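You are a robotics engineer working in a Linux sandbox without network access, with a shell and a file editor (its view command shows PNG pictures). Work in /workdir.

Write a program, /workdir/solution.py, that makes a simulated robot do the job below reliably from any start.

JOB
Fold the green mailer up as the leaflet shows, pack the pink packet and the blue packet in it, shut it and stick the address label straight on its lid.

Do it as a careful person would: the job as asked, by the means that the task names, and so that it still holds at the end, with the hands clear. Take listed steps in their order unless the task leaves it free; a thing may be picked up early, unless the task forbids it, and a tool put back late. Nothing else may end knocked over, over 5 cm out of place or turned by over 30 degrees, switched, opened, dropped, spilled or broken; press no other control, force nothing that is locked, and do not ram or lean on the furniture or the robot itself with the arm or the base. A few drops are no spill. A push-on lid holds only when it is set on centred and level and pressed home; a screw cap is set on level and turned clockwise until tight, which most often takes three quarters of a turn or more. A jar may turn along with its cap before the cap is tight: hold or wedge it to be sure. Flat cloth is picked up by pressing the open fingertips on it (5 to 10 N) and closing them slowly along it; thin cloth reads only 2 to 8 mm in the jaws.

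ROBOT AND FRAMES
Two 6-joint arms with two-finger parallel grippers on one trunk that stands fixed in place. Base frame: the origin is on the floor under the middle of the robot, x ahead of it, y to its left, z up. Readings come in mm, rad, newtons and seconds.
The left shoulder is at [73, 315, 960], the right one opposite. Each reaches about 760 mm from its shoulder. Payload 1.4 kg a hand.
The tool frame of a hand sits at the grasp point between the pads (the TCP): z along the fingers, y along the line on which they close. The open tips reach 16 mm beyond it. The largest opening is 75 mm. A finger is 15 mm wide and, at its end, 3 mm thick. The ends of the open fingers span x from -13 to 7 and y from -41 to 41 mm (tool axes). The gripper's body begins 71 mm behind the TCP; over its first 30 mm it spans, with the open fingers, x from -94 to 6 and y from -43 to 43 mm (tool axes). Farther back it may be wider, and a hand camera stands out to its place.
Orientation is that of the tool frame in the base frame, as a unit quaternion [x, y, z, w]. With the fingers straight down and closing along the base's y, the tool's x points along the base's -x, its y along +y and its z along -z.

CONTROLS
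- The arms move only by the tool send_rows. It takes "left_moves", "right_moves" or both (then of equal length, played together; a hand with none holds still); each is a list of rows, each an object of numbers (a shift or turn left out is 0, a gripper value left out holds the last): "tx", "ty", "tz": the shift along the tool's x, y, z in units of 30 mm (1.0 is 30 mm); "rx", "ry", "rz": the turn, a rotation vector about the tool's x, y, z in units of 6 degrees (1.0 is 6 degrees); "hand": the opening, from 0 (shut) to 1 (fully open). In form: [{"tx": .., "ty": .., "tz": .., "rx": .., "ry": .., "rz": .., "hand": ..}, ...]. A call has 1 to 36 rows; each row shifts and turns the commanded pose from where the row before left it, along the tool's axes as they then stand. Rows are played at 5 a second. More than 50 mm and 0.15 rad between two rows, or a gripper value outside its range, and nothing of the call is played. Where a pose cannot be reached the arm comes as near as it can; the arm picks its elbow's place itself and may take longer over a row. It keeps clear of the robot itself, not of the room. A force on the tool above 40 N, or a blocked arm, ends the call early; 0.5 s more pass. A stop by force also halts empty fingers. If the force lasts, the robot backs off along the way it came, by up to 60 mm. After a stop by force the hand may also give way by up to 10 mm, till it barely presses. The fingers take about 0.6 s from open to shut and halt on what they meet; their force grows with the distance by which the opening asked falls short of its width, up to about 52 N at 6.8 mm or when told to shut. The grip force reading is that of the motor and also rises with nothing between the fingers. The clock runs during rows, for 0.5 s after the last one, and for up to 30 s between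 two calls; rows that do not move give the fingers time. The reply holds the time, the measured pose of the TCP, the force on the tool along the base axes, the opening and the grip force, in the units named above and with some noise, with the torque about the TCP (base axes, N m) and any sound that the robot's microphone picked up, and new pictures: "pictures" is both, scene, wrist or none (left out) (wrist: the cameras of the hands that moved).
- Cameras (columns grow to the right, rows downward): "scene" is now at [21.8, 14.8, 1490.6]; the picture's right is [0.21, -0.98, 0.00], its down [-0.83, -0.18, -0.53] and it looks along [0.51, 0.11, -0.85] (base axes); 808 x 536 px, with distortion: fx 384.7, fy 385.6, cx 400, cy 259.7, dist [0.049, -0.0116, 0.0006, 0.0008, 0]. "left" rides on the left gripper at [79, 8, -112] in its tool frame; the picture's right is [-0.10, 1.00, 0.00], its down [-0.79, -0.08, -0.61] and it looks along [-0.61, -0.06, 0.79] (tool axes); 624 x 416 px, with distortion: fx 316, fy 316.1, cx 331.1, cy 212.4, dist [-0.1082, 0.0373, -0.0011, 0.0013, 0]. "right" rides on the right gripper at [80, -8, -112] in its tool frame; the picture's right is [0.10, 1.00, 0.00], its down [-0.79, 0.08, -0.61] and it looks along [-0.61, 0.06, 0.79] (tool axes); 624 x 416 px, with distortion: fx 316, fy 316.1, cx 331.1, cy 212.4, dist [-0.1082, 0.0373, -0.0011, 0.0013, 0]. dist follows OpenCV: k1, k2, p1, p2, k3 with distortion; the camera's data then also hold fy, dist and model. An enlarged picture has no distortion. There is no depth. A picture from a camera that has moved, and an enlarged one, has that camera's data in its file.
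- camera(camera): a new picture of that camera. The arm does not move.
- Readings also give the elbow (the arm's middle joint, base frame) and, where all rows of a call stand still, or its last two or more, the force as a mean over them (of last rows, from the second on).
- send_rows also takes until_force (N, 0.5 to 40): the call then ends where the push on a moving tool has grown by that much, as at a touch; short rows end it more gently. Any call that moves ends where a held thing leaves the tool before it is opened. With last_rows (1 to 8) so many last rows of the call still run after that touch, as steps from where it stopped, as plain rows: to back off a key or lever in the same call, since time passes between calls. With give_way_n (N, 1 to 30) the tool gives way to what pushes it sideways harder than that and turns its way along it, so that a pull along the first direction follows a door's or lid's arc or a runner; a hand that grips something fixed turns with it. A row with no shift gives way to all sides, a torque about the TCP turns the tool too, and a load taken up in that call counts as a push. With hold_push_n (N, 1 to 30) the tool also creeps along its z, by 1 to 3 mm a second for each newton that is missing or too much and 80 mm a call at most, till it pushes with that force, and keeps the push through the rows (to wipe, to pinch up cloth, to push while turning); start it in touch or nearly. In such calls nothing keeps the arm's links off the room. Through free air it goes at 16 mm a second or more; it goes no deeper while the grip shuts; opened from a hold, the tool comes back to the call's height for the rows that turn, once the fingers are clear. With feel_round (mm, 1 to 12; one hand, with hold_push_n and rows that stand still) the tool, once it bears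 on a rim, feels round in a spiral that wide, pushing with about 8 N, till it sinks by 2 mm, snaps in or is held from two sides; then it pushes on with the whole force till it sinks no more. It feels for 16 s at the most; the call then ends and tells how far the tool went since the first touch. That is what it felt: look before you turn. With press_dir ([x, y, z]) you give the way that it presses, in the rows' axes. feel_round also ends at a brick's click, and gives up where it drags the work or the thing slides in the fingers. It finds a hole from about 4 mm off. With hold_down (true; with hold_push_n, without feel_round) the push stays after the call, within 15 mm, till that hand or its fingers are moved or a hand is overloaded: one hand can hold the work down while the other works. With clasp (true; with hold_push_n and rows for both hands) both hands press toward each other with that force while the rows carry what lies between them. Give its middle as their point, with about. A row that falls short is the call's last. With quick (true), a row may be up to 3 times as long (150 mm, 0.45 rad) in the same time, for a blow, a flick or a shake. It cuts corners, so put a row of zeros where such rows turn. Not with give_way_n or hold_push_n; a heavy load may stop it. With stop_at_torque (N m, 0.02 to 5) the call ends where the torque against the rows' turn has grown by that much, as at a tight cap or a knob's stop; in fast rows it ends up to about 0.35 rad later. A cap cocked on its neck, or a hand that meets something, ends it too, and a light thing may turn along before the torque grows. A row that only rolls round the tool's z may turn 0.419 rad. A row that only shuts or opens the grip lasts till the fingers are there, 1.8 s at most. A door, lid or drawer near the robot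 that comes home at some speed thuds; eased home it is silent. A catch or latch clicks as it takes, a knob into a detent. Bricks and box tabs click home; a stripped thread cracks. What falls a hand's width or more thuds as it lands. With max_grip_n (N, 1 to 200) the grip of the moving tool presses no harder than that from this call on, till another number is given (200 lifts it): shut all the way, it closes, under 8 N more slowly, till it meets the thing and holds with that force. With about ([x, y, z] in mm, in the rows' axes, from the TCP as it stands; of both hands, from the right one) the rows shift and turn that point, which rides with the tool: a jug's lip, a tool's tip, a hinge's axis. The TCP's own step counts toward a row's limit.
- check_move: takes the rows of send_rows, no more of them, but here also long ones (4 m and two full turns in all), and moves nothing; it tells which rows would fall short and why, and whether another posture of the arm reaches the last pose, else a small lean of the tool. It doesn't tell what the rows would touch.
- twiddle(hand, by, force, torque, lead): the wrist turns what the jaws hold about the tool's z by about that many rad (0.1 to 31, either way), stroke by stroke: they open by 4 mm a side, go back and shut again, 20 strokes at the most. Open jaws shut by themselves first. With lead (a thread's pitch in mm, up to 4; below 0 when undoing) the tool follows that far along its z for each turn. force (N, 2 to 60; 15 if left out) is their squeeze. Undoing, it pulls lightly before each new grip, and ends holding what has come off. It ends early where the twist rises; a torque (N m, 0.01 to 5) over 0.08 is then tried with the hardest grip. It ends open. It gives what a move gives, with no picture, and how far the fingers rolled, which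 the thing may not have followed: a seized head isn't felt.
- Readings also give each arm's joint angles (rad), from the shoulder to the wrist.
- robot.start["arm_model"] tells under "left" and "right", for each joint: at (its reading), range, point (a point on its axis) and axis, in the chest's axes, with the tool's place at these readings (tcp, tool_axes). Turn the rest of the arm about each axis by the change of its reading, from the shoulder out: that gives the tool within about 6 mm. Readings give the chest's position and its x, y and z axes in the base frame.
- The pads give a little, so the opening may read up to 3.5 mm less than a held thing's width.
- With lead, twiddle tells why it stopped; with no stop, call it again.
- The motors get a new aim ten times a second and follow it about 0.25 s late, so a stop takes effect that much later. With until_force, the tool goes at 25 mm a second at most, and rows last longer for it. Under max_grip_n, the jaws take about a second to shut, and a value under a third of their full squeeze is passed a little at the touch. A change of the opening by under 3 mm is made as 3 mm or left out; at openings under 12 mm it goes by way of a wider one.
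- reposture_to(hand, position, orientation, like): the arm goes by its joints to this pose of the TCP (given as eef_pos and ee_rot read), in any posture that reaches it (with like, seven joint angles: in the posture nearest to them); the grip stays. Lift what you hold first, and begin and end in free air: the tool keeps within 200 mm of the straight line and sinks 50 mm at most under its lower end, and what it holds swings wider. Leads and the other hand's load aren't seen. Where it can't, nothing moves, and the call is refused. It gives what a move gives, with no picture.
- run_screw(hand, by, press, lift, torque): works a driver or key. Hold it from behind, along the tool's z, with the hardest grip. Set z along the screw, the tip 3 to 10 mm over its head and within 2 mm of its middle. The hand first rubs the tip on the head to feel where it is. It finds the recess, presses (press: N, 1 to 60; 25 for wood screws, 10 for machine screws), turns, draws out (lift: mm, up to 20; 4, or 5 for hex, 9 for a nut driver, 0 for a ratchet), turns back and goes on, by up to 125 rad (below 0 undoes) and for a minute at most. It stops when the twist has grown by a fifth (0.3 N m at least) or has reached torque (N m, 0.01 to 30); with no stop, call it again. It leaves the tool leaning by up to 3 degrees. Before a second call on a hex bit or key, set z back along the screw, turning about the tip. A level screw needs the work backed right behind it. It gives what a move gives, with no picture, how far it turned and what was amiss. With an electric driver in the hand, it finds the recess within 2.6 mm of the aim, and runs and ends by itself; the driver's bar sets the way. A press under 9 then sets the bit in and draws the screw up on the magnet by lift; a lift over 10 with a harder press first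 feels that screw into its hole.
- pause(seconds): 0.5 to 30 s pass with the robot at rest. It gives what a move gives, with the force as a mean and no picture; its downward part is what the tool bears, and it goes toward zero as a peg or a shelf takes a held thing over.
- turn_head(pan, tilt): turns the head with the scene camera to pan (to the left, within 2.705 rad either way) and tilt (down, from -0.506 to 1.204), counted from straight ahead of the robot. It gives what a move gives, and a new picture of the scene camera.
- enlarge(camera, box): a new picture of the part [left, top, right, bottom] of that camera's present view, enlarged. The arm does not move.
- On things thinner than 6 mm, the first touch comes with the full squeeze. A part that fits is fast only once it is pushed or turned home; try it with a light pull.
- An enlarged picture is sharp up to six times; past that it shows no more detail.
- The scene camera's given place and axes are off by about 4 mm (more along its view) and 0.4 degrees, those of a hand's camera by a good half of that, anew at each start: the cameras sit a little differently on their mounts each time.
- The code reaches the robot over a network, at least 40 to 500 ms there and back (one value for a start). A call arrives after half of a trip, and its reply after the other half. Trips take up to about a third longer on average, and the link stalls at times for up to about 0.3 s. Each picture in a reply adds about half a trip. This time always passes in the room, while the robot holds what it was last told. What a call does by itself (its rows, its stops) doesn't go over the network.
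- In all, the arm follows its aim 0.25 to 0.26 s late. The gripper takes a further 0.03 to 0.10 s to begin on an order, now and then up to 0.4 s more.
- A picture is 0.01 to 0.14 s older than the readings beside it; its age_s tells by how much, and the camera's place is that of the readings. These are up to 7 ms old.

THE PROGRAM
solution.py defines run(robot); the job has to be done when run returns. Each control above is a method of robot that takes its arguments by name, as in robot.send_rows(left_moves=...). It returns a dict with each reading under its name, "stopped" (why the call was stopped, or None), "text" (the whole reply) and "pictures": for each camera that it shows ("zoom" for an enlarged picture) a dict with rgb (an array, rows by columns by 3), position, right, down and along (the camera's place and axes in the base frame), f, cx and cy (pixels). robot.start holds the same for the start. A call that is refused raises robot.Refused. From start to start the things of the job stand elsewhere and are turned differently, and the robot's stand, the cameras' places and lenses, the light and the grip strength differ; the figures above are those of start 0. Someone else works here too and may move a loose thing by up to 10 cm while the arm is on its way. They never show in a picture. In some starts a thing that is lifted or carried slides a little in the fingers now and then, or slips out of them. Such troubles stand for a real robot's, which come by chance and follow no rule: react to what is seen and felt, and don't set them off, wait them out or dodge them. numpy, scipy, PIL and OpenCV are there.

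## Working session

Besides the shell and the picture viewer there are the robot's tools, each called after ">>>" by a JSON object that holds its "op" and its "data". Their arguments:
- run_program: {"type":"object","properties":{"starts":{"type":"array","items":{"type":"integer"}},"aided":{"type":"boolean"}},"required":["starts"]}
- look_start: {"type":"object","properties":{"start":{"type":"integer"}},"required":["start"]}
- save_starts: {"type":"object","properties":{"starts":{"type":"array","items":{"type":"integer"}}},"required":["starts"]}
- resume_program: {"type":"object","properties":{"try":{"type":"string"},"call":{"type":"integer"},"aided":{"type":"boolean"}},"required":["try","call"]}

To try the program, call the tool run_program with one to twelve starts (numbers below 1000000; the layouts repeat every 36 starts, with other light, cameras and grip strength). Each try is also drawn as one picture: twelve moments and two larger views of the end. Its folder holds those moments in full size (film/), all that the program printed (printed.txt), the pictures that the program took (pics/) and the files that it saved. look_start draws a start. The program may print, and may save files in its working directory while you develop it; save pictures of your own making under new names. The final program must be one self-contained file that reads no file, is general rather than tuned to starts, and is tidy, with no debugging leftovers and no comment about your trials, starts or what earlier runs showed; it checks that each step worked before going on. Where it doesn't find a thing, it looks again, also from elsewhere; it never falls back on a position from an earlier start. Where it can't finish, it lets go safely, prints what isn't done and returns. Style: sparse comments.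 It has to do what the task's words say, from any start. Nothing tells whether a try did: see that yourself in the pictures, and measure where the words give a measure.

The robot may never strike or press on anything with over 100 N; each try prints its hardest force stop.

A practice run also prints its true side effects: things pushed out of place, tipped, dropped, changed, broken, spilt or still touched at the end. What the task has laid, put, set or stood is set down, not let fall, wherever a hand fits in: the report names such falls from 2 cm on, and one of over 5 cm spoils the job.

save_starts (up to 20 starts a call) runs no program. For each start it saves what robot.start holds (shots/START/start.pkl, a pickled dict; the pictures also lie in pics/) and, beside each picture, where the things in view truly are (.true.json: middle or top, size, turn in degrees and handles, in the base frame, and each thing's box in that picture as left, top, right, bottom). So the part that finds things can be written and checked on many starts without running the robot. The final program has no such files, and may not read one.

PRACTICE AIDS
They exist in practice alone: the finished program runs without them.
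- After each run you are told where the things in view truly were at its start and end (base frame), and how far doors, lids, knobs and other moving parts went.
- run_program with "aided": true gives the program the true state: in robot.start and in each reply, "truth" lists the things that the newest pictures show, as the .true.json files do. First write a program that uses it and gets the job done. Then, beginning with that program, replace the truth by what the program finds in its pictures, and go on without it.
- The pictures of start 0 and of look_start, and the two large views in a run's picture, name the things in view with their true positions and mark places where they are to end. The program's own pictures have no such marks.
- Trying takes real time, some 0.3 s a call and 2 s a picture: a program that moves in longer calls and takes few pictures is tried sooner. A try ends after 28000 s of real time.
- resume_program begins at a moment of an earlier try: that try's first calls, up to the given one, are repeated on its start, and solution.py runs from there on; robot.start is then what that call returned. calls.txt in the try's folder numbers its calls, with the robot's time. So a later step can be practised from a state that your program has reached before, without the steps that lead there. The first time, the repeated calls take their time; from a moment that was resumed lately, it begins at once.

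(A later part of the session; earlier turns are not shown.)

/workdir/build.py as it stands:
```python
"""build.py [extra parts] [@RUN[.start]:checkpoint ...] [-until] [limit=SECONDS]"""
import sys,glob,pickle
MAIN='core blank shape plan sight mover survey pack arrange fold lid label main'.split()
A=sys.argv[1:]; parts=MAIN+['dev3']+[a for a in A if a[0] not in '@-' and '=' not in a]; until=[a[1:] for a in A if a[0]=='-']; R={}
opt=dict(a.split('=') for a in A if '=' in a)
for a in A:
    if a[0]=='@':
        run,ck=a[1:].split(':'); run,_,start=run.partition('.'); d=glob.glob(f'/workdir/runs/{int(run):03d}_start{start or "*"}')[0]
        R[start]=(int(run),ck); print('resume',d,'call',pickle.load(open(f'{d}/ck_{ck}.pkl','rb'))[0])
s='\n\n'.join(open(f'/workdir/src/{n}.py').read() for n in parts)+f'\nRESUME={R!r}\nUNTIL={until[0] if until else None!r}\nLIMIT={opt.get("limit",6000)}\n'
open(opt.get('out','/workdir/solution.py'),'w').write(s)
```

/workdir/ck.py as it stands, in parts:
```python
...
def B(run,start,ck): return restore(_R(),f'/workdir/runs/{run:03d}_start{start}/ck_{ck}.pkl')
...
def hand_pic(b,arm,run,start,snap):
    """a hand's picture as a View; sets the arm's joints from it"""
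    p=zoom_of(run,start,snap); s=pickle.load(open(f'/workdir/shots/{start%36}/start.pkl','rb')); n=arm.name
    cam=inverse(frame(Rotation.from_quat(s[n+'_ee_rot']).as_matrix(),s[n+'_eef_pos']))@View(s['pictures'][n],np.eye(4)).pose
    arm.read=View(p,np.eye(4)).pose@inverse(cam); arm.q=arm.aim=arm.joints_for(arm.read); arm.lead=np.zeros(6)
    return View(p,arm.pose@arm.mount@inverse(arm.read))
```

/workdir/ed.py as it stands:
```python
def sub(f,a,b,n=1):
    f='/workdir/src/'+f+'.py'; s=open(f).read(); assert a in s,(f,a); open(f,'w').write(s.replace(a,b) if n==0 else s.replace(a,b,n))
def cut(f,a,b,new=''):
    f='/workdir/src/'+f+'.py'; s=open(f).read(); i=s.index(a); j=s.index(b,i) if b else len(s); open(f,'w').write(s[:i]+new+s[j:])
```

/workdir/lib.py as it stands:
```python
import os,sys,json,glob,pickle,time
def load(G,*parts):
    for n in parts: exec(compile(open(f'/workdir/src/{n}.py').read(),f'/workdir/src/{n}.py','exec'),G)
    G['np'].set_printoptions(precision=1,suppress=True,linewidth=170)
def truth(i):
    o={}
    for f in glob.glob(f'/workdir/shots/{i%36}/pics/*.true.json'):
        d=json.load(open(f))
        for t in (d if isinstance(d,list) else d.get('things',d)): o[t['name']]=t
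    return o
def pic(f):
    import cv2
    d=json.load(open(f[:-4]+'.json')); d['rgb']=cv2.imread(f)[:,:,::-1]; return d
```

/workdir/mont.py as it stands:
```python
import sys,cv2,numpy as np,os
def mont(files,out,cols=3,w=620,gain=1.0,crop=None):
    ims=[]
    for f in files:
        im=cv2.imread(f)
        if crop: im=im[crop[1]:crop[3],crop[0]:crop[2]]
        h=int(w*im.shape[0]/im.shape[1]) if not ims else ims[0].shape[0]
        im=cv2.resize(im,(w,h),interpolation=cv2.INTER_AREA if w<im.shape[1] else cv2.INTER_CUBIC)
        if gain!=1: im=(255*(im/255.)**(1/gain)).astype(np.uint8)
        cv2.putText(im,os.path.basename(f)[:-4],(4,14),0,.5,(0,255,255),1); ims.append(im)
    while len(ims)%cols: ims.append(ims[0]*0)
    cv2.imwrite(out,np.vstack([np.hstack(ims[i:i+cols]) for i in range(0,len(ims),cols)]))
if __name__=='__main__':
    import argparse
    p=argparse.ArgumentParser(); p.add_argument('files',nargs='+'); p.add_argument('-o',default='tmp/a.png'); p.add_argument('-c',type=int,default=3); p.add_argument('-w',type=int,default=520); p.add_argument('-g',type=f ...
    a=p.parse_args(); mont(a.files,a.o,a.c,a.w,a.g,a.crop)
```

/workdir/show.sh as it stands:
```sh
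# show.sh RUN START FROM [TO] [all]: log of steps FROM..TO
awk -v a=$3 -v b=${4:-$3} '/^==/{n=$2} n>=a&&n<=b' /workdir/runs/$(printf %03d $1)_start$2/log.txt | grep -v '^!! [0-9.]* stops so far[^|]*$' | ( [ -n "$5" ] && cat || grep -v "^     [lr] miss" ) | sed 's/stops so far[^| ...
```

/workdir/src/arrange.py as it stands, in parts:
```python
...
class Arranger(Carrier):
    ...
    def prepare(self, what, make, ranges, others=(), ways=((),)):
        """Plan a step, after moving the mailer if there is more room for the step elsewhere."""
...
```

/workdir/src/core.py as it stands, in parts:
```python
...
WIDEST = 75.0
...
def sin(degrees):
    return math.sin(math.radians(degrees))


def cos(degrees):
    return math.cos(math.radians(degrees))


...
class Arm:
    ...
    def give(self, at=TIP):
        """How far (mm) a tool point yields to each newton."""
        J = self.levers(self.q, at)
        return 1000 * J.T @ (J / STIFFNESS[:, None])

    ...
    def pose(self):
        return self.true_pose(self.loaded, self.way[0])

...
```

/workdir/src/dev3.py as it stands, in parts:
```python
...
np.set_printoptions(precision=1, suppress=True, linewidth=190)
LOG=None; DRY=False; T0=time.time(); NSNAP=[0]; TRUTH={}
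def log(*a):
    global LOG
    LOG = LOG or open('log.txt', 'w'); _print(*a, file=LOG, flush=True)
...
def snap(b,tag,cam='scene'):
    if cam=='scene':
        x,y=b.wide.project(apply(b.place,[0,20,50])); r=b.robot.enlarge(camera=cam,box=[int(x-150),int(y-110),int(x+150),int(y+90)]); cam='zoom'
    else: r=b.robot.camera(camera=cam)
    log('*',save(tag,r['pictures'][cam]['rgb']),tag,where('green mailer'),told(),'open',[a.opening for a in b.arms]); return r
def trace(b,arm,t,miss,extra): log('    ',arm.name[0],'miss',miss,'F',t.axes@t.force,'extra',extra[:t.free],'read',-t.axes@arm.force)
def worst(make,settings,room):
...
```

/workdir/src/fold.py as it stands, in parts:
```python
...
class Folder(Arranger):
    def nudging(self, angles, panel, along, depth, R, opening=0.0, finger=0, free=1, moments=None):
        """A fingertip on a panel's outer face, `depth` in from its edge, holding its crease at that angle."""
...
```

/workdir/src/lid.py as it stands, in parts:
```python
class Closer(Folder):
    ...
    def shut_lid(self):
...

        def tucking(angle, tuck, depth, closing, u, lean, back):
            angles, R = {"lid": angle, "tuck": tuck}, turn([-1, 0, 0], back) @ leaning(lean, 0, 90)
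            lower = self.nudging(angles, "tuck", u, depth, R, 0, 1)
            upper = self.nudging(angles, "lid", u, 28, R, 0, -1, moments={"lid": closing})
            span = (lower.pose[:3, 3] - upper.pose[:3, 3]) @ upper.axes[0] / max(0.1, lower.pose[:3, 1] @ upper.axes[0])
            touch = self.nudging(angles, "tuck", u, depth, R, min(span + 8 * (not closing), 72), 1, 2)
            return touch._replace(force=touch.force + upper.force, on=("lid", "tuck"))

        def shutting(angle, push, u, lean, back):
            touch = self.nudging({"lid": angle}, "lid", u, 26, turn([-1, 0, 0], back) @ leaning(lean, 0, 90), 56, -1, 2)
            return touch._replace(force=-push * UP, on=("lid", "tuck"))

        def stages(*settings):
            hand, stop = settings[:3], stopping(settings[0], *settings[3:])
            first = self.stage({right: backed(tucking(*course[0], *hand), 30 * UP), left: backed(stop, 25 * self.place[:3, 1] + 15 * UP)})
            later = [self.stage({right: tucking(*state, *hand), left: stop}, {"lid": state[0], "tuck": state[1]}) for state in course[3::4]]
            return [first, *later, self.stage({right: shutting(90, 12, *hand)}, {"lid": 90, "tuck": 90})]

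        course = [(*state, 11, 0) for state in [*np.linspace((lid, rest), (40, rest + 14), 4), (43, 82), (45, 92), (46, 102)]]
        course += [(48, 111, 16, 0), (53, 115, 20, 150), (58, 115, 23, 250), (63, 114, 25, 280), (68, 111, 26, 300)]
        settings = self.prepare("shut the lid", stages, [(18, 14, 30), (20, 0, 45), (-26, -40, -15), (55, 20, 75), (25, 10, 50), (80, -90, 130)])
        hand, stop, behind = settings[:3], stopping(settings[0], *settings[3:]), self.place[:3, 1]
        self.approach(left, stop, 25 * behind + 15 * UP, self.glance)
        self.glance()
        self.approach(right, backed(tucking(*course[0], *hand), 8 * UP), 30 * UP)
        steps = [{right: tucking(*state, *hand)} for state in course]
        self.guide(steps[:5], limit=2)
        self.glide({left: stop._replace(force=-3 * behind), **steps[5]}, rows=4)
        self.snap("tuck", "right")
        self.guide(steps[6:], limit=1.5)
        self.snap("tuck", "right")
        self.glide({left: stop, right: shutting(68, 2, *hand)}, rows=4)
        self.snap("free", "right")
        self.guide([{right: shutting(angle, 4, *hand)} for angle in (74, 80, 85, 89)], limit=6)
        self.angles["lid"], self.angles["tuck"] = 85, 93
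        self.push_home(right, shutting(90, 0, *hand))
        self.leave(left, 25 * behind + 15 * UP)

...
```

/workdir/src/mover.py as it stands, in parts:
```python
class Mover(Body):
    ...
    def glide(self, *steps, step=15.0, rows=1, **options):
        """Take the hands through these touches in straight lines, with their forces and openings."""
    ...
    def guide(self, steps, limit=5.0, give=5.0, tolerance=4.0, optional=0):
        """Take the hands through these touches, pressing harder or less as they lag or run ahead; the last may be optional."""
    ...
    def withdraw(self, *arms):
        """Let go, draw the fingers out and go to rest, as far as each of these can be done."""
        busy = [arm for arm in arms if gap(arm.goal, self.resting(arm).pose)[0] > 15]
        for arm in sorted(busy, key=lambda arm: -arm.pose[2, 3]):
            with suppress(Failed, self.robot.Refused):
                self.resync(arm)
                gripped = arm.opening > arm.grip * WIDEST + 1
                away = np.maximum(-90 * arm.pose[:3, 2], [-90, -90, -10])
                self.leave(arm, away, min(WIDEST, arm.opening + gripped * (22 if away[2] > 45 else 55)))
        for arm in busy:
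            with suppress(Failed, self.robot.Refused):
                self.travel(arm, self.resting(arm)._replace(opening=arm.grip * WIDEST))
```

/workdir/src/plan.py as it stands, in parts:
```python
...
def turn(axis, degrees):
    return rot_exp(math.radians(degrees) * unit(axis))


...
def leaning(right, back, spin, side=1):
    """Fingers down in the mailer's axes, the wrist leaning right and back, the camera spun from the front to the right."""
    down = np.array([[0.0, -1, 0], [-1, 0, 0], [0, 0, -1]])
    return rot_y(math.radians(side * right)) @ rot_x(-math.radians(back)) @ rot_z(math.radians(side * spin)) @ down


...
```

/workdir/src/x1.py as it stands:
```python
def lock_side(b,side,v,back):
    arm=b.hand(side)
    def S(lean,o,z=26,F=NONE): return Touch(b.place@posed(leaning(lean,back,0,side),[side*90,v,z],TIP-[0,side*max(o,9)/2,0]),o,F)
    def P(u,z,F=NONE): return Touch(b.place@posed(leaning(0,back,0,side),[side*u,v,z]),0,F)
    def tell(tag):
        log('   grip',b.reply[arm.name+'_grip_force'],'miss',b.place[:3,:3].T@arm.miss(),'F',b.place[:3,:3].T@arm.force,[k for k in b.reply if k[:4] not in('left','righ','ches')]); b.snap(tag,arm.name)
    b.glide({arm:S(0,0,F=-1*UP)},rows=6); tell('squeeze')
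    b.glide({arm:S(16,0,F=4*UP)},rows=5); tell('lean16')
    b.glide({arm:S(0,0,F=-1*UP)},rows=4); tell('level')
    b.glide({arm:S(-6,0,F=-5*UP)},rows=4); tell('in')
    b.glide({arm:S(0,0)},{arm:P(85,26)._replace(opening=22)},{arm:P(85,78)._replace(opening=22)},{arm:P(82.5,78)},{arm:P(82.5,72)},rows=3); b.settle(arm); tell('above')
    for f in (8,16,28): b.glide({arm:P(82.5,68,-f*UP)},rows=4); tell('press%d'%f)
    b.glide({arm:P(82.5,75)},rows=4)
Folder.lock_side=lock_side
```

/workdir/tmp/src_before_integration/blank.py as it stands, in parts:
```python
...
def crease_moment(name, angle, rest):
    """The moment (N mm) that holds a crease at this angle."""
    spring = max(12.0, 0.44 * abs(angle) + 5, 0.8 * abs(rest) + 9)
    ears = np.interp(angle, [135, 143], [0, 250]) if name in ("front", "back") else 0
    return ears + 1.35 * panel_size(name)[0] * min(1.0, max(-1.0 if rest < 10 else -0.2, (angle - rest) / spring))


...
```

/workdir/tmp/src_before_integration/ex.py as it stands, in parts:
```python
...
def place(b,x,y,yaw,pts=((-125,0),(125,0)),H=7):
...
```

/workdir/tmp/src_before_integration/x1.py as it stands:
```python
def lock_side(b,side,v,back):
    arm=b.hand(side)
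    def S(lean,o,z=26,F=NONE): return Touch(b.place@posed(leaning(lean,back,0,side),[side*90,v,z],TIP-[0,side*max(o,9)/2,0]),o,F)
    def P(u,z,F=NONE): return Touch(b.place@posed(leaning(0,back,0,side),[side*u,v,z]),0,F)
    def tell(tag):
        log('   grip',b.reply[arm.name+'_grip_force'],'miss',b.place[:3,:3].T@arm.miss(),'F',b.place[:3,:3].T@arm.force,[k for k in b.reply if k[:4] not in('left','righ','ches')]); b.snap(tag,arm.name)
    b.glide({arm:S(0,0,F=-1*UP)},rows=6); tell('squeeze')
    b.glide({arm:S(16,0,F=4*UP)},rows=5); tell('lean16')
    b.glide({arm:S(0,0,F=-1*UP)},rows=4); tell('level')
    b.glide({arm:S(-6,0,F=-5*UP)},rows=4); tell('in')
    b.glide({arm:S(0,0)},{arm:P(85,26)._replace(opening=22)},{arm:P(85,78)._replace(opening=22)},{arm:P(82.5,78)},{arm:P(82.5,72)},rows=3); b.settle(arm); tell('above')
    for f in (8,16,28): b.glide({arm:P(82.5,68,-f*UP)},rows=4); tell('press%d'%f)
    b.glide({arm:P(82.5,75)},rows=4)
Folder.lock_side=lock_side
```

>>> {"op": "resume_program", "data": {"try": "runs/083_start12", "call": 633, "aided": true}}

```text
start 12: the program ran to its end; ended at 1603 s after 52 calls; force stops 0; side effects: none; picture: runs/085_start12/film.png
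truly, at the start (base frame, mm): green mailer middle [393.0, -107.0, 741.0], turned -57.0 degrees; pink packet middle [340.0, 386.0, 749.0], turned 166.0 degrees; green mailer inside top [396.0, -105.0, 743.0], turned -57.0 degrees; blue packet middle [467.0, 262.0, 749.0], turned -14.0 degrees; address label middle [540.0, -362.0, 815.0], turned -64.0 degrees; green mailer front wall middle [317.0, -156.0, 741.0], turned to 0.0 degrees (shut 90.0, open 0.0); green mailer left front ear middle [257.0, -62.0, 741.0], turned to -0.0 degrees (shut 90.0, open 0.0); green mailer left inner wall middle [289.0, 52.0, 741.0], turned to 0.0 degrees (shut 90.0, open 0.0); green mailer left wall top middle [308.0, 23.0, 741.0], turned to 0.0 degrees (shut 90.0, open 0.0); green mailer left outer wall middle [327.0, -6.0, 741.0], turned to -0.0 degrees (shut 90.0, open 0.0); green mailer left back ear middle [406.0, 35.0, 741.0], turned to 0.0 degrees (shut 90.0, open 0.0); green mailer right front ear middle [379.0, -249.0, 741.0], turned to -0.0 degrees (shut 90.0, open 0.0); green mailer right outer wall middle [458.0, -207.0, 741.0], turned to -0.0 degrees (shut 90.0, open 0.0); green mailer back wall middle [469.0, -57.0, 741.0], turned to -0.0 degrees (shut 90.0, open 0.0); green mailer left lid wing middle [489.0, 76.0, 741.0], turned to 0.0 degrees (shut 90.0, open 0.0); green mailer right wall top middle [477.0, -236.0, 741.0], turned to 0.0 degrees (shut 90.0, open 0.0)
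truly, at the end (base frame, mm): green mailer middle [266.0, -261.0, 741.0], turned 165.0 degrees; green mailer inside top [265.0, -265.0, 743.0], turned 165.0 degrees; address label middle [540.0, -362.0, 815.0], turned -64.0 degrees; green mailer tuck flap middle [265.0, -268.0, 922.0], turned to 67.2 degrees (shut 90.0, open 0.0); green mailer lid middle [254.0, -306.0, 861.0], turned to 12.2 degrees (shut 90.0, open 0.0); green mailer left lid wing middle [330.0, -303.0, 857.0], turned to 102.6 degrees (shut 90.0, open 0.0); green mailer left wall top middle [349.0, -283.0, 804.0], turned to 90.8 degrees (shut 90.0, open 0.0); green mailer back wall middle [251.0, -318.0, 773.0], turned to 89.9 degrees (shut 90.0, open 0.0); green mailer left inner wall middle [345.0, -282.0, 773.0], turned to 88.5 degrees (shut 90.0, open 0.0); green mailer left outer wall middle [352.0, -284.0, 773.0], turned to 89.6 degrees (shut 90.0, open 0.0); green mailer front wall middle [282.0, -204.0, 773.0], turned to 90.4 degrees (shut 90.0, open 0.0); teal swab middle [438.0, -551.0, 755.0], turned -1.0 degrees; teal swab middle [437.0, -576.0, 755.0], turned -1.0 degrees; oil stained swab middle [436.0, -601.0, 755.0], turned -1.0 degrees; teal swab middle [436.0, -626.0, 755.0], turned -1.0 degrees; swab rest middle [436.0, -626.0, 747.0], turned -91.0 degrees
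truly, parts that move: green mailer front wall turns from 90 (shut) to 0 (open) degrees: 0 at the start, 0 to 90.5 on the way, 90.4 at the end; green mailer left front ear turns from 90 (shut) to 0 (open) degrees: -0 at the start, -0 to 89.5 on the way, 89.5 at the end; green mailer left inner wall turns from 90 (shut) to 0 (open) degrees: 0 at the start, 0 to 88.5 on the way, 88.5 at the end; green mailer left wall top turns from 90 (shut) to 0 (open) degrees: 0 at the start, 0 to 90.9 on the way, 90.8 at the end; green mailer left outer wall turns from 90 (shut) to 0 (open) degrees: -0 at the start, -0 to 89.6 on the way, 89.6 at the end; green mailer left back ear turns from 90 (shut) to 0 (open) degrees: 0 at the start, 0 to 0 on the way, 0 at the end; green mailer right front ear turns from 90 (shut) to 0 (open) degrees: -0 at the start, -0 to 89.5 on the way, 89.5 at the end; green mailer right outer wall turns from 90 (shut) to 0 (open) degrees: -0 at the start, -0 to 89.6 on the way, 89.6 at the end
```

```bash
cd /workdir; cat runs/085_start12/log.txt | cut -c1-160 | head -100
```

```text
== 20 tuck the lid in | call 633 t 1495.8 real 0 cpu 0
  plan shut the lid [17, 41, -26, 55, 15, 89] {}
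  glance s000 256 7 [383, -190, 740] -80 true [381, -192, 741] -80 Lw=103 Rw=103 lid=15 tuck=55
  glance s001 242 7 [379, -192, 740] -78 true [376, -194, 741] -79 Lw=103 Rw=103 lid=15
     r miss [0.8 0.5 0.1] F [0. 0. 0.] extra [0.2 0. ] read [ 1.6 -2.2 -0.1]
     r miss [ 0.9  2.  -1.2] F [ 0.3  0.  -0. ] extra [0.3 0.3] read [1.5 1.1 0.8]
     r miss [-0.8  0.5 -2.3] F [0.7 0.1 0. ] extra [0.  0.4] read [1.4 2.3 1.3]
     r miss [-0.7  0.3 -2. ] F [1.  0.1 0. ] extra [-0.2  0.5] read [0.5 1.9 0.8]
     r miss [-1.1 -4.  -2.1] F [1.7 0.2 0. ] extra [-0.8 -0.2] read [ 1.8  0.6 -0.1]
     r miss [-2.5 -2.6 -2.6] F [1.7 0.2 0. ] extra [-1.8 -0.7] read [0.7 2.  0.4]
     r miss [-2.8 -0.7 -2.7] F [1.7 0.2 0. ] extra [-2. -1.] read [0.4 0.9 0.9]
     r miss [-2.6 -0.1 -3. ] F [1.7 0.2 0. ] extra [-2.  -1.1] read [ 0.7  0.3 -0.2]
     r miss [-2.7 -0.4 -2.5] F [1.7 0.2 0. ] extra [-2.  -1.3] read [ 0.8 -1.2  1.1]
     r miss [-2.6  0.4 -3.2] F [1.7 0.2 0. ] extra [-2.  -1.4] read [ 1.3 -0.3  0.1]
* s002 tuck [379, -192, 741] -78 Lw=103 Rw=103 lid=49 open [0.0, 58.2]
     r miss [-6.7  6.2  1.3] F [3.2 0.4 0. ] extra [-1.2  0.6] read [2.6 1.1 0.1]
     r miss [-7.2  6.4  1.6] F [3.2 0.4 0. ] extra [-1.5  1.1] read [ 3.1  0.8 -1.9]
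     r miss [-6.6  5.9  2. ] F [3.2 0.4 0. ] extra [-1.5  1.5] read [ 1.5  1.3 -1.6]
!! 1541.5 stopped in row 2 (right hand): the held thing left the tool; the commanded pose is now the measured one
     r miss [-12.6  13.8   3.5] F [4.3 0.5 0. ] extra [-1.5  1.5] read [ 3.6  4.4 -0.9]
     r miss [-12.7  13.5   3.2] F [4.3 0.5 0. ] extra [-1.5  1.5] read [ 2.4  2.1 -1.2]
     r miss [-12.8  14.2   3.5] F [4.3 0.5 0. ] extra [-1.5  1.5] read [ 2.2  2.6 -2.2]
FAILED the card does not follow the hand
* s003 failed [377, -193, 741] -77 Lw=103 Rw=103 lid=30 tuck=115 open [0.0, 52.6]
  look s004 0 233 [379, -192, 740] -78 true [245, -382, 905] -167 tilt 24 Lw=103 Rw=103 lid=6(80) tuck=78(1)
  look s005 0 0 [28, -371, 740] -81 true [245, -382, 904] -167 tilt 24 Lw=103 Rw=103(108) lid=6(55) tuck=78(51)
  look s006 0 173 [522, -256, 740] -90 true [245, -382, 904] -167 tilt 24 Lw=103 Rw=103 lid=6(80) tuck=78(30)
  look s007 6 264 [412, -437, 740] 82 true [245, -382, 904] -167 tilt 24 Lw=103 Rw=103 lid=6(15) tuck=78(57)
  look s008 29 56 [143, -254, 740] -122 true [266, -261, 741] 165 Lw=103 Rw=103 lid=12(4) tuck=67(-4)
  look s009 0 0 [654, -172, 740] 78 true [266, -261, 741] 165 Lw=103 Rw=103 lid=12 tuck=67(58)
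GAVE UP the mailer is not to be seen
```

```bash
cd /workdir && W=120 sh show.sh 83 19 20 20 all | grep -v "^     l miss" | head -48; cat > tmp/t2.py <<'EOF'
exec(open('/workdir/ck.py').read())
b=B(83,12,20); v=hand_pic(b,b.right,85,12,2)
G=b.right.give(); R=b.place[:3,:3]; print(R.T@G@R)
b=B(83,19,20); v=hand_pic(b,b.right,83,19,132)
G=b.right.give(); R=b.place[:3,:3]; print(R.T@G@R)
EOF
python3 tmp/t2.py; python3 mont.py runs/085_start12/s00[1-3]* -c 3 -w 500
```

```text
== 20 tuck the lid in | call 642 t 1485.0 real 3688 cpu 82
  plan shut the lid [22, 20, -27, 47, 16, 36] {}
     r miss [-0.7  0.3  0.7] F [0. 0. 0.] extra [-0.2  0.1] read [-0.4 -1.7 -0.3]
     r miss [-0.7  1.6  2.1] F [0.3 0.  0. ] extra [-0.5  0.6] read [ 1.3  2.  -0.4]
     r miss [-0.8 -1.   2.2] F [ 0.7  0.1 -0. ] extra [-0.7  0.5] read [ 0.4  1.9 -0.5]
     r miss [-1.1  1.3  2.6] F [ 1.   0.1 -0. ] extra [-0.5  0.2] read [ 0.1  2.5 -1.1]
     r miss [ 0.2 -3.1  2. ] F [ 1.9  0.1 -0. ] extra [-0.4 -0.1] read [ 2.7  0.1 -0. ]
     r miss [-0.7 -2.7  2.5] F [ 1.9  0.1 -0. ] extra [-0.7 -0.4] read [ 1.9 -0.3 -0.3]
     r miss [-1.5  0.7  1.7] F [ 1.9  0.1 -0. ] extra [-1.2 -0.4] read [ 2.1 -0.9 -0.3]
* s131 tuck [410, -24, 741] -76 Lw=103 Rw=102 lid=46 tuck=77 open [0.0, 55.1]
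     r miss [-1.9  0.8  1.7] F [ 2.5  0.2 -0. ] extra [-0.7 -0. ] read [ 3.1  1.3 -0.2]
     r miss [-0.1 -4.2  1.3] F [ 3.2  0.3 -0. ] extra [-1.1 -0.7] read [ 3.4 -0.5 -1. ]
     r miss [-0.9 -2.4  1.6] F [ 3.2  0.3 -0. ] extra [-1.7 -1.2] read [ 3.1 -0.3  0.3]
     r miss [-1.2 -2.   1.1] F [ 3.2  0.3 -0. ] extra [-2.3 -1.6] read [ 2.8 -0.9 -0.1]
     r miss [-1.6 -1.4  1.5] F [ 3.2  0.3 -0. ] extra [-3. -2.] read [ 2.3 -0.3  1. ]
     r miss [-2.1  0.1  0.1] F [ 3.2  0.3 -0. ] extra [-3.7 -2.2] read [ 2.1 -0.5  0.2]
     r miss [-2.2  0.3 -0.3] F [ 3.2  0.3 -0. ] extra [-4.  -2.3] read [2.2 0.2 1.3]
* s132 tuck [415, -21, 741] -76 Lw=103 Rw=102 lid=51 open [0.0, 58.1]
     r miss [-4.4  2.7 -0. ] F [ 4.2  0.4 -0. ] extra [-1.1 -0. ] read [ 5.9 -0.7  1.4]
     r miss [-4.9  2.6 -0.3] F [ 4.2  0.4 -0. ] extra [-2.3 -0.2] read [ 3.2  0.5 -0.8]
     r miss [-3.9  1.5 -0.3] F [ 4.2  0.4 -0. ] extra [-3.3 -0.4] read [ 4.7 -1.   1.1]
     r miss [ 2.6 -3.6  1. ] F [ 4.3  2.1 -0. ] extra [-3.1 -0.8] read [1.1 2.3 0.6]
     r miss [ 2.5 -4.4  1.5] F [ 4.3  2.1 -0. ] extra [-3.1 -1.5] read [ 2.2  1.6 -0.3]
     r miss [ 2.6 -4.7  1.6] F [ 4.3  2.1 -0. ] extra [-3.  -2.3] read [ 3.5  0.7 -0.6]
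     r miss [ 2.4 -4.5  1.1] F [ 4.3  2.1 -0. ] extra [-3. -3.] read [ 1.5  1.4 -1. ]
     r miss [ 0.6 -3.1  0.8] F [ 4.3  2.1 -0. ] extra [-3.3 -3.6] read [ 1.7 -0.7 -0.1]
     r miss [-0.8 -1.7  0.4] F [ 4.3  2.1 -0. ] extra [-3.8 -4. ] read [3.3 0.2 0.7]
* s133 tuck [415, -20, 741] -75 Lw=103 Rw=102 lid=55 tuck=101 open [0.0, 41.5]
     r miss [-3.7 -0.8  1.8] F [ 4.2  3.2 -0. ] extra [-1.1 -0.8] read [ 1.8  2.4 -0.3]
     r miss [-3.5 -0.9  1.3] F [ 4.2  3.2 -0. ] extra [-2.1 -1.5] read [ 1.2  2.  -1.3]
     r miss [-2.9 -1.6  1.1] F [ 4.2  3.2 -0. ] extra [-3.2 -2.4] read [ 1.7  2.2 -0.9]
     r miss [-2.1 -1.8 -0.1] F [ 4.2  3.2 -0. ] extra [-4.  -3.2] read [1.7 0.6 0.3]
     r miss [-2.1 -1.8  0.1] F [ 4.2  3.2 -0. ] extra [-4.  -3.9] read [0.8 2.1 0.9]
     r miss [-1.3 -2.1  0.1] F [ 4.2  3.2 -0. ] extra [-4. -4.] read [3.9 0.6 1.6]
* s134 tuck [414, -20, 741] -75 Lw=103 Rw=102 lid=60 tuck=104 open [0.0, 38.8]
     r miss [-3.9  4.5  1.7] F [ 4.3  3.6 -0. ] extra [-0.2  0.7] read [4.8 6.3 0.5]
     r miss [-4.1  4.7  1.3] F [ 4.3  3.6 -0. ] extra [-0.5  1.4] read [ 3.6  6.7 -0.8]
     r miss [-4.   4.2  0.8] F [ 4.3  3.6 -0. ] extra [-0.8  2. ] read [4.1 8.3 0. ]
     r miss [-4.2  4.4  0.7] F [ 4.3  3.6 -0. ] extra [-1.2  2.7] read [4.7 9.2 0.6]
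     r miss [-4.6  4.8  0.8] F [ 4.3  3.6 -0. ] extra [-1.6  3.3] read [6.3 8.4 0.2]
     r miss [-4.3  4.3  1.2] F [ 4.3  3.6 -0. ] extra [-1.9  3.9] read [ 3.7  9.7 -0. ]
* s135 tuck [414, -20, 741] -75 Lw=103 Rw=102 lid=60 tuck=106 open [0.0, 38.9]
     r miss [-2.  -2.1  3.9] F [ 4.3  3.8 -0. ] extra [-0.8 -1. ] read [4.4 2.6 0.4]
     r miss [-1.6 -4.   4. ] F [ 4.3  3.8 -0. ] extra [-1.8 -2.5] read [ 0.2  1.  -1.7]
     r miss [-2.2 -3.2  3.2] F [ 4.3  3.8 -0. ] extra [-2.7 -3.9] read [0.4 0.3 0.3]
     r miss [-1.7 -3.2  3.6] F [ 4.3  3.8 -0. ] extra [-3.6 -4. ] read [ 1.3  0.1 -0. ]
     r miss [-1.4 -3.3  3.5] F [ 4.3  3.8 -0. ] extra [-4. -4.] read [-1.   0.8 -1.5]
     r miss [-0.7 -2.9  3.3] F [ 4.3  3.8 -0. ] extra [-4. -4.] read [-0.2  0.8 -0.3]
[[ 3.9  1.4 -1. ]
 [ 1.4  6.6  2.7]
 [-1.   2.7  3. ]]
[[ 6.  -0.7 -1.9]
 [-0.7  6.7  4.5]
 [-1.9  4.5  5. ]]
```

View /workdir/tmp/a.png

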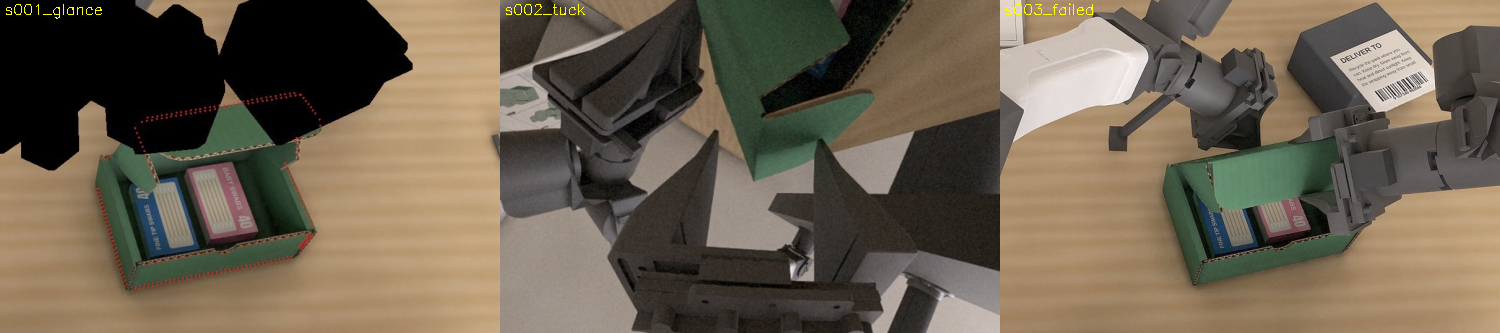

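```bash
cd /workdir && cat > tmp/e.py <<'EOF'
import sys; sys.path.insert(0,'/workdir')
from ed import *
cut('lid','        def tucking(','        def shutting(','''        def tucking(angle, tuck, depth, u, lean, back):
            angles, R, bent = {"lid": angle, "tuck": tuck}, turn([-1, 0, 0], back) @ leaning(lean, 0, 90), tuck > 105
            lower, upper = self.nudging(angles, "tuck", u, depth, R, 0, 1), self.nudging(angles, "lid", u, 28, R, 0, -1)
            span = (lower.pose[:3, 3] - upper.pose[:3, 3]) @ upper.axes[0] / max(0.1, lower.pose[:3, 1] @ upper.axes[0])
            closing = 0.6 * crease_moment("lid", angle, lid) + np.interp(angle, [44, 65], [0, 160])
            touch = self.nudging(angles, "tuck", u, depth, R, min(span + 8 * (angle < 50), 72), 1, 2, {"lid": closing})._replace(on=("lid", "tuck"))
            return touch._replace(axes=touch.axes[[1, 0, 2]], free=1) if bent else touch

''')
cut('lid','        course = [(*state, 11, 0)','        settings = self.prepare("shut','''        course = [(*state, 11) for state in [*np.linspace((lid, rest), (40, rest + 14), 4), (42, 82), (44, 92), (45, 102)]]
        course += [(46, 112, 16), (52, 112, 20), (58, 112, 23), (63, 112, 25), (69, 109, 26)]
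''')
sub('lid','self.guide(steps[:5], limit=2)','self.guide(steps[:5], limit=1)')
sub('lid','force=-3 * behind','force=-4 * behind')
sub('lid','''        self.guide(steps[6:], limit=1.5)
''','''        self.glide(steps[6], rows=3)
        self.guide(steps[7:], limit=3)
''')
sub('mover','''                gripped = arm.opening > arm.grip * WIDEST + 1
''','''                gripped = arm.opening > 1
''')
sub('dev3',"'read',-t.axes@arm.force)","'read',-t.axes@arm.force); STEPSNAP and b.snap('g',arm.name)")
sub('dev3',"LOG=None;","STEPSNAP=0; LOG=None;")
open('/workdir/src/x1.py','w').write('STEPSNAP=1\n')
EOF
python3 tmp/e.py; python3 build.py x1 @83.12:20 limit=1500
```

```text
resume /workdir/runs/083_start12 call 633
```

>>> {"op": "resume_program", "data": {"try": "runs/083_start12", "call": 633, "aided": true}}

```text
start 12: the program ran to its end; ended at 1765 s after 146 calls; force stops 0; side effects: none; picture: runs/086_start12/film.png
truly, at the start (base frame, mm): green mailer middle [393.0, -107.0, 741.0], turned -57.0 degrees; pink packet middle [340.0, 386.0, 749.0], turned 166.0 degrees; green mailer inside top [396.0, -105.0, 743.0], turned -57.0 degrees; blue packet middle [467.0, 262.0, 749.0], turned -14.0 degrees; address label middle [540.0, -362.0, 815.0], turned -64.0 degrees; green mailer front wall middle [317.0, -156.0, 741.0], turned to 0.0 degrees (shut 90.0, open 0.0); green mailer left front ear middle [257.0, -62.0, 741.0], turned to -0.0 degrees (shut 90.0, open 0.0); green mailer left inner wall middle [289.0, 52.0, 741.0], turned to 0.0 degrees (shut 90.0, open 0.0); green mailer left wall top middle [308.0, 23.0, 741.0], turned to 0.0 degrees (shut 90.0, open 0.0); green mailer left outer wall middle [327.0, -6.0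, 741.0], turned to -0.0 degrees (shut 90.0, open 0.0); green mailer left back ear middle [406.0, 35.0, 741.0], turned to 0.0 degrees (shut 90.0, open 0.0); green mailer right front ear middle [379.0, -249.0, 741.0], turned to -0.0 degrees (shut 90.0, open 0.0); green mailer right outer wall middle [458.0, -207.0, 741.0], turned to -0.0 degrees (shut 90.0, open 0.0); green mailer back wall middle [469.0, -57.0, 741.0], turned to -0.0 degrees (shut 90.0, open 0.0); green mailer left lid wing middle [489.0, 76.0, 741.0], turned to 0.0 degrees (shut 90.0, open 0.0); green mailer right wall top middle [477.0, -236.0, 741.0], turned to 0.0 degrees (shut 90.0, open 0.0)
truly, at the end (base frame, mm): green mailer middle [368.0, -197.0, 741.0], turned -82.0 degrees; pink packet middle [385.0, -218.0, 752.0], turned -177.0 degrees; address label middle [368.0, -214.0, 804.0], turned -82.0 degrees; green mailer right wall top middle [380.0, -282.0, 805.0], turned to 89.6 degrees (shut 90.0, open 0.0); green mailer right outer wall middle [380.0, -285.0, 773.0], turned to 89.6 degrees (shut 90.0, open 0.0); green mailer right lid wing middle [379.0, -268.0, 779.0], turned to 102.9 degrees (shut 90.0, open 0.0); green mailer right inner wall middle [379.0, -278.0, 774.0], turned to 89.7 degrees (shut 90.0, open 0.0); green mailer lid middle [369.0, -197.0, 802.0], turned to 91.4 degrees (shut 90.0, open 0.0); green mailer front wall middle [309.0, -205.0, 773.0], turned to 89.4 degrees (shut 90.0, open 0.0); green mailer tuck flap middle [312.0, -205.0, 772.0], turned to 88.2 degrees (shut 90.0, open 0.0); teal swab middle [438.0, -551.0, 755.0], turned -1.0 degrees; teal swab middle [437.0, -576.0, 755.0], turned -1.0 degrees; oil stained swab middle [436.0, -601.0, 755.0], turned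 -1.0 degrees; green mailer back wall middle [426.0, -189.0, 773.0], turned to 90.8 degrees (shut 90.0, open 0.0); teal swab middle [436.0, -626.0, 755.0], turned -1.0 degrees; green mailer left lid wing middle [360.0, -137.0, 785.0], turned to 133.5 degrees (shut 90.0, open 0.0)
truly, parts that move: green mailer front wall turns from 90 (shut) to 0 (open) degrees: 0 at the start, 0 to 90.5 on the way, 89.4 at the end; green mailer left front ear turns from 90 (shut) to 0 (open) degrees: -0 at the start, -0 to 89.5 on the way, 89.5 at the end; green mailer left inner wall turns from 90 (shut) to 0 (open) degrees: 0 at the start, 0 to 88.5 on the way, 88.5 at the end; green mailer left wall top turns from 90 (shut) to 0 (open) degrees: 0 at the start, 0 to 90.9 on the way, 90.9 at the end; green mailer left outer wall turns from 90 (shut) to 0 (open) degrees: -0 at the start, -0 to 89.6 on the way, 89.6 at the end; green mailer left back ear turns from 90 (shut) to 0 (open) degrees: 0 at the start, 0 to 0 on the way, 0 at the end; green mailer right front ear turns from 90 (shut) to 0 (open) degrees: -0 at the start, -0 to 89.5 on the way, 89.5 at the end; green mailer right outer wall turns from 90 (shut) to 0 (open) degrees: -0 at the start, -0 to 89.6 on the way, 89.6 at the end
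```

```bash
cd /workdir; cat runs/086_start12/log.txt | sed 's/[LR]w=10[23] //g' | cut -c1-130 | head -120
```

```text
== 20 tuck the lid in | call 633 t 1495.8 real 0 cpu 0
  plan shut the lid [16, 20, -26, 56, 18, 95] {}
  glance s000 256 7 [383, -190, 740] -80 true [381, -192, 741] -80 lid=15 tuck=55
  glance s001 242 8 [382, -191, 740] -80 true [380, -192, 741] -80 lid=15
     r miss [ 0.9  1.1 -1. ] F [0. 0. 0.] extra [0.1 0.2] read [1.4 0.4 1. ]
* s002 g [380, -192, 741] -80 lid=15 tuck=56 open [0.0, 52.4]
     r miss [-0.4  0.7 -1.1] F [0.3 0.2 0. ] extra [-0.2  0.3] read [0.9 1.7 1.3]
* s003 g [380, -192, 741] -80 lid=26 tuck=58 open [0.0, 49.3]
     r miss [-0.9 -1.5 -1.1] F [ 0.7  0.4 -0. ] extra [-0.4  0.2] read [1.5 1.6 0.4]
* s004 g [380, -192, 741] -80 lid=36 tuck=62 open [0.0, 49.3]
     r miss [ 0.4 -0.9 -1.3] F [1.  0.4 0. ] extra [-0.2  0.1] read [0.5 1.1 0.3]
* s005 g [380, -192, 741] -80 lid=44 tuck=67 open [0.0, 52.1]
     r miss [-1.8 -2.7 -0.2] F [1.7 0.1 0. ] extra [-1.  -0.4] read [ 2.5  2.4 -0.5]
* s006 g [380, -192, 741] -80 lid=47 tuck=80 open [0.0, 55.2]
     r miss [-2.2 -3.6 -1. ] F [1.7 0.1 0. ] extra [-1.  -0.9] read [ 2.2  0.1 -0.9]
* s007 g [380, -192, 741] -80 lid=47 tuck=80 open [0.0, 55.2]
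     r miss [-3.  -0.6 -0.8] F [1.7 0.1 0. ] extra [-1. -1.] read [ 2.7 -1.3 -0.6]
* s008 g [382, -192, 741] -80 lid=46 tuck=82 open [0.0, 55.2]
     r miss [-3.  -0.6 -0.9] F [1.7 0.1 0. ] extra [-1. -1.] read [ 2.2 -0.8 -0.2]
* s009 g [382, -192, 741] -80 lid=46 tuck=82 open [0.0, 55.2]
     r miss [-3.2 -0.1 -0.8] F [1.7 0.1 0. ] extra [-1. -1.] read [ 1.9 -1.4 -0.5]
* s010 g [382, -192, 741] -80 lid=46 tuck=82 open [0.0, 55.2]
     r miss [-3.2 -0.1 -0.9] F [1.7 0.1 0. ] extra [-1. -1.] read [ 3.1 -0.8 -0.3]
* s011 g [382, -192, 741] -80 lid=46 tuck=82 open [0.0, 55.2]
* s012 tuck [376, -193, 741] -79 lid=47 tuck=97 open [0.0, 58.5]
     r miss [-7.5  3.  -1.5] F [ 1.3  4.3 -0. ] extra [-1.2] read [0.3 6.5 0.4]
* s013 g [375, -193, 741] -79 lid=43 tuck=115 open [0.0, 51.5]
!! 1548.7 stopped in row 1 (right hand): the held thing left the tool; the commanded pose is now the measured one
     r miss [10.6 -5.6 -0.6] F [ 1.3  4.3 -0. ] extra [0.4] read [-0.9  2.8  0.2]
* s014 g [384, -191, 741] -78 lid=37 tuck=115 open [0.0, 50.7]
     r miss [ 1.4 -9.  -0.2] F [ 1.3  4.3 -0. ] extra [0.6] read [ 0.9  5.6 -0.5]
* s015 g [387, -191, 741] -77 lid=42 tuck=115 open [0.0, 51.0]
     r miss [  5.7 -13.1   1.2] F [ 1.9  4.7 -0. ] extra [1.5] read [ 1.7  2.1 -0.2]
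* s016 g [391, -191, 741] -77 lid=50 tuck=115 open [0.0, 40.3]
     r miss [  5.  -12.6   0.4] F [ 1.9  4.7 -0. ] extra [2.4] read [ 1.2  2.7 -1.4]
* s017 g [391, -191, 741] -77 lid=51 tuck=115 open [0.0, 40.3]
     r miss [  4.8 -12.6   1. ] F [ 1.9  4.7 -0. ] extra [3.] read [3.7 1.5 0. ]
* s018 g [391, -191, 741] -77 lid=51 tuck=115 open [0.0, 40.3]
     r miss [  5.3 -14.    1.3] F [2.5 5.  0. ] extra [3.] read [ 3.6  4.4 -2.1]
* s019 g [391, -191, 741] -77 lid=56 tuck=115 open [0.0, 40.3]
     r miss [  4.  -13.7   1.2] F [2.5 5.  0. ] extra [3.] read [ 3.5  3.8 -0.6]
* s020 g [391, -191, 741] -77 lid=56 tuck=115 open [0.0, 40.6]
     r miss [  4.  -13.7   1.3] F [2.5 5.  0. ] extra [3.] read [ 3.8  3.3 -0.7]
* s021 g [391, -191, 741] -77 lid=56 tuck=115 open [0.0, 40.6]
     r miss [  3.6 -13.9   1.3] F [ 3.   5.2 -0. ] extra [3.] read [4.4 5.6 0.3]
* s022 g [391, -191, 741] -77 lid=61 tuck=115 open [0.0, 40.6]
     r miss [  5.4 -16.7   1.2] F [2.8 5.1 0. ] extra [3.] read [5.2 5.  0.1]
* s023 g [391, -191, 742] -77 lid=64 tuck=115 open [0.0, 44.5]
     r miss [  5.3 -16.4   1.3] F [2.8 5.1 0. ] extra [3.] read [4.8 5.3 0.7]
* s024 g [391, -191, 741] -77 lid=64 tuck=115 open [0.0, 44.5]
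     r miss [  5.3 -16.4   1.2] F [2.8 5.1 0. ] extra [3.] read [4.9 4.3 0. ]
* s025 g [391, -191, 741] -77 lid=64 tuck=115 open [0.0, 44.5]
     r miss [  5.3 -16.4   1.3] F [2.8 5.1 0. ] extra [3.] read [ 5.3  4.5 -0.7]
* s026 g [391, -191, 741] -77 lid=64 tuck=115 open [0.0, 44.5]
     r miss [  5.4 -16.7   1.2] F [2.8 5.1 0. ] extra [3.] read [ 4.5  3.9 -0.5]
* s027 g [391, -191, 741] -77 lid=64 tuck=115 open [0.0, 44.5]
     r miss [  3.2 -15.8   1.3] F [2.8 5.1 0. ] extra [3.] read [ 4.9  4.3 -0.3]
* s028 g [391, -191, 742] -77 lid=65 tuck=115 open [0.0, 44.2]
* s029 tuck [391, -191, 742] -77 lid=65 tuck=115 open [0.0, 44.2]
* s030 free [378, -193, 741] -81 lid=62 tuck=104 open [0.0, 55.7]
     r miss [-0.8  1.1  2.9] F [ 3.8 -1.1 -0. ] extra [-0.5  0.6] read [ 1.4 -2.4 -1.9]
* s031 g [372, -196, 741] -82 lid=76 tuck=101 open [0.0, 55.7]
     r miss [-0.5  0.3  1.1] F [ 3.9 -0.7 -0. ] extra [-0.8  0.8] read [ 6.2 -2.8 -0.6]
* s032 g [371, -196, 741] -82 lid=80 tuck=98 open [0.0, 55.7]
     r miss [6.2 7.2 2.1] F [ 4.  -0.3 -0. ] extra [-0.   1.5] read [ 7.4 -2.6 -0.4]
* s033 g [371, -196, 741] -82 Lw=104 lid=80 tuck=98 open [0.0, 55.7]
     r miss [6.  7.  2.1] F [ 4.  -0.3 -0. ] extra [0.7 2.2] read [ 7.7 -2.7  0.5]
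* s034 g [371, -196, 741] -82 Lw=105 lid=80 tuck=98 open [0.0, 56.0]
     r miss [5.1 6.3 1.6] F [ 4.  -0.3 -0. ] extra [1.2 2.9] read [ 7.3  0.1 -0.3]
* s035 g [371, -196, 741] -82 Lw=106 lid=80 tuck=98 open [0.0, 56.0]
     r miss [9.1 7.3 1.8] F [ 4.  -0.1 -0. ] extra [3.6 2.6] read [14.9 -5.3  0.7]
* s036 g [371, -196, 741] -82 Lw=107 lid=82 tuck=97 open [0.0, 56.0]
     r miss [8.2 6.9 2.5] F [ 4.  -0.1 -0. ] extra [5.6 2.5] read [15.4 -2.5  0.8]
* s037 g [371, -196, 741] -82 Lw=109 lid=82 tuck=96 open [0.0, 56.3]
     r miss [5.3 6.2 2.5] F [ 4.  -0.1 -0. ] extra [6.  2.9] read [18.4 -4.4  0.9]
* s038 g [371, -196, 741] -82 Lw=112 lid=83 tuck=96 open [0.0, 56.0]
     r miss [4.7 6.3 3.1] F [ 4.  -0.1 -0. ] extra [6.  3.5] read [13.8 -0.4 -1. ]
* s039 g [371, -196, 741] -82 Lw=115 lid=84 tuck=95 open [0.0, 56.3]
     r miss [2.7 5.6 3. ] F [ 4.  -0.1 -0. ] extra [5.9 4.3] read [14.7 -1.3 -0.8]
* s040 g [371, -196, 741] -82 Lw=119 lid=85 tuck=94 open [0.0, 56.3]
     r miss [-2.9 -0.2  3.6] F [ 4.  -0.1 -0. ] extra [4.6 5. ] read [10.9  2.3 -0.1]
* s041 g [367, -197, 741] -82 Lw=134 open [0.0, 56.3]
* s042 pressed [367, -197, 741] -82 Lw=134 open [0.0, 56.0]
  home [-0.  4.  2.] [-3. -1. 15.]
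  look s043 257 38 [370, -196, 740] -82 true [368, -197, 741] -82 Rw=103(90)
== 21 take the label | call 732 t 1632.6 real 359 cpu 2
  find s044 label [544, -358, 815] -64 1.21 true [540, -362, 815] -64
  plan stick the label on [-1, 20, 24, 48, 38, 9, 78] {}
  find s045 label at [544, -361, 815] -63 0.92 true [540, -362, 815] -64
* s046 around [368, -197, 741] -82 open [0.0, 38.1]
* s047 peeled [368, -197, 741] -82 open [0.0, 0.0]
  peel [-2. -2. -2.] [ 0.  1. -1.]
== 22 stick the label on | call 745 t 1657.5 real 418 cpu 3
  plan lay the label [49, 36, 2, 73] {}
  find s048 label at [520, -385, 815] -68 -0.65 true [381, -215, 899] -77 tilt 57
  glance s049 230 67 [370, -196, 740] -82 true [368, -197, 741] -82 Lw=134(90) Rw=103(90)
* s050 over [368, -197, 741] -82 Lw=134 open [0.0, 0.0]
* s051 laid [368, -197, 741] -82 Lw=133 open [0.0, 0.0]
* s052 freed [368, -197, 741] -82 Lw=134 open [0.0, 12.0]
  look s053 261 34 [370, -196, 740] -82 true [368, -197, 741] -82 Rw=103(90)
== 23 rub the label down | call 768 t 1712.1 real 608 cpu 4
  find s054 label at [371, -212, 804] -82 0.93 true [368, -214, 804] -82 tilt 2
  plan rub the label down [38, -9, 93] {}
  label [-2. -3. -0.] -1.0
  look s055 250 45 [370, -196, 740] -82 true [368, -197, 741] -82 Rw=103(90)
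DONE t 1759.9 real 707 cpu 5
* s056 done [368, -197, 741] -82 open [0.0, 0.0]
address label [368, -214, 804] -82 tilt 2 pink packet [385, -218, 752] -177 blue packet [372, -161, 752] -1
```

```bash
cd /workdir; cat > tmp/t3.py <<'EOF'
import re,glob,sys,numpy as np,json
t=json.load(open(glob.glob('/workdir/shots/12/pics/000_scene.true.json')[0])); print([ (x['name'],x.get('size')) for x in t if 'packet' in x['name'] or 'inside' in x['name'] or 'wing' in x['name']])
for d in sorted(glob.glob(f'/workdir/runs/{int(sys.argv[1]):03d}_*')):
    L=open(d+'/log.txt').read().split('\n'); out=[]; st=0
    for i,l in enumerate(L):
        if l.startswith('=='): st='pack the' in l
        if st and l.startswith('  plan carry'): pl=l.split('packet')[1].split('{')[0]
        if st and l.startswith('  set'):
            f=next(x for x in L[i:] if x.startswith('  find')); k=next(x for x in L[i:] if x.startswith('  look'))
            g=lambda s:[np.array(m,float) for m in re.findall(r'\[(-?\d+), (-?\d+), (-?\d+)\] (-?\d+)',s)]
            r=[]
            for p,b in zip(g(f),g(k)):
                a=np.radians(b[3]); e=p-b; r.append((round(e[0]*np.cos(a)+e[1]*np.sin(a)),round(-e[0]*np.sin(a)+e[1]*np.cos(a)),round((e[3])%180-90)))
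            out.append(f'{pl} est{r[0]} true{r[1]} {l[6:]}')
    print(d[-2:],*out,sep='\n   ')
EOF
python3 tmp/t3.py 83; python3 mont.py runs/083_start1[23]/s*_set.jpg runs/086_start12/s056* -c 3 -w 520
```

```text
Traceback (most recent call last):
  File "/workdir/tmp/t3.py", line 2, in <module>
    t=json.load(open(glob.glob('/workdir/shots/12/pics/000_scene.true.json')[0])); print([ (x['name'],x.get('size')) for x in t if 'packet' in x['name'] or 'inside' in x['name'] or 'wing' in x['name']])
                                                                                                                                               ~^^^^^^^^
TypeError: string indices must be integers, not 'str'
```

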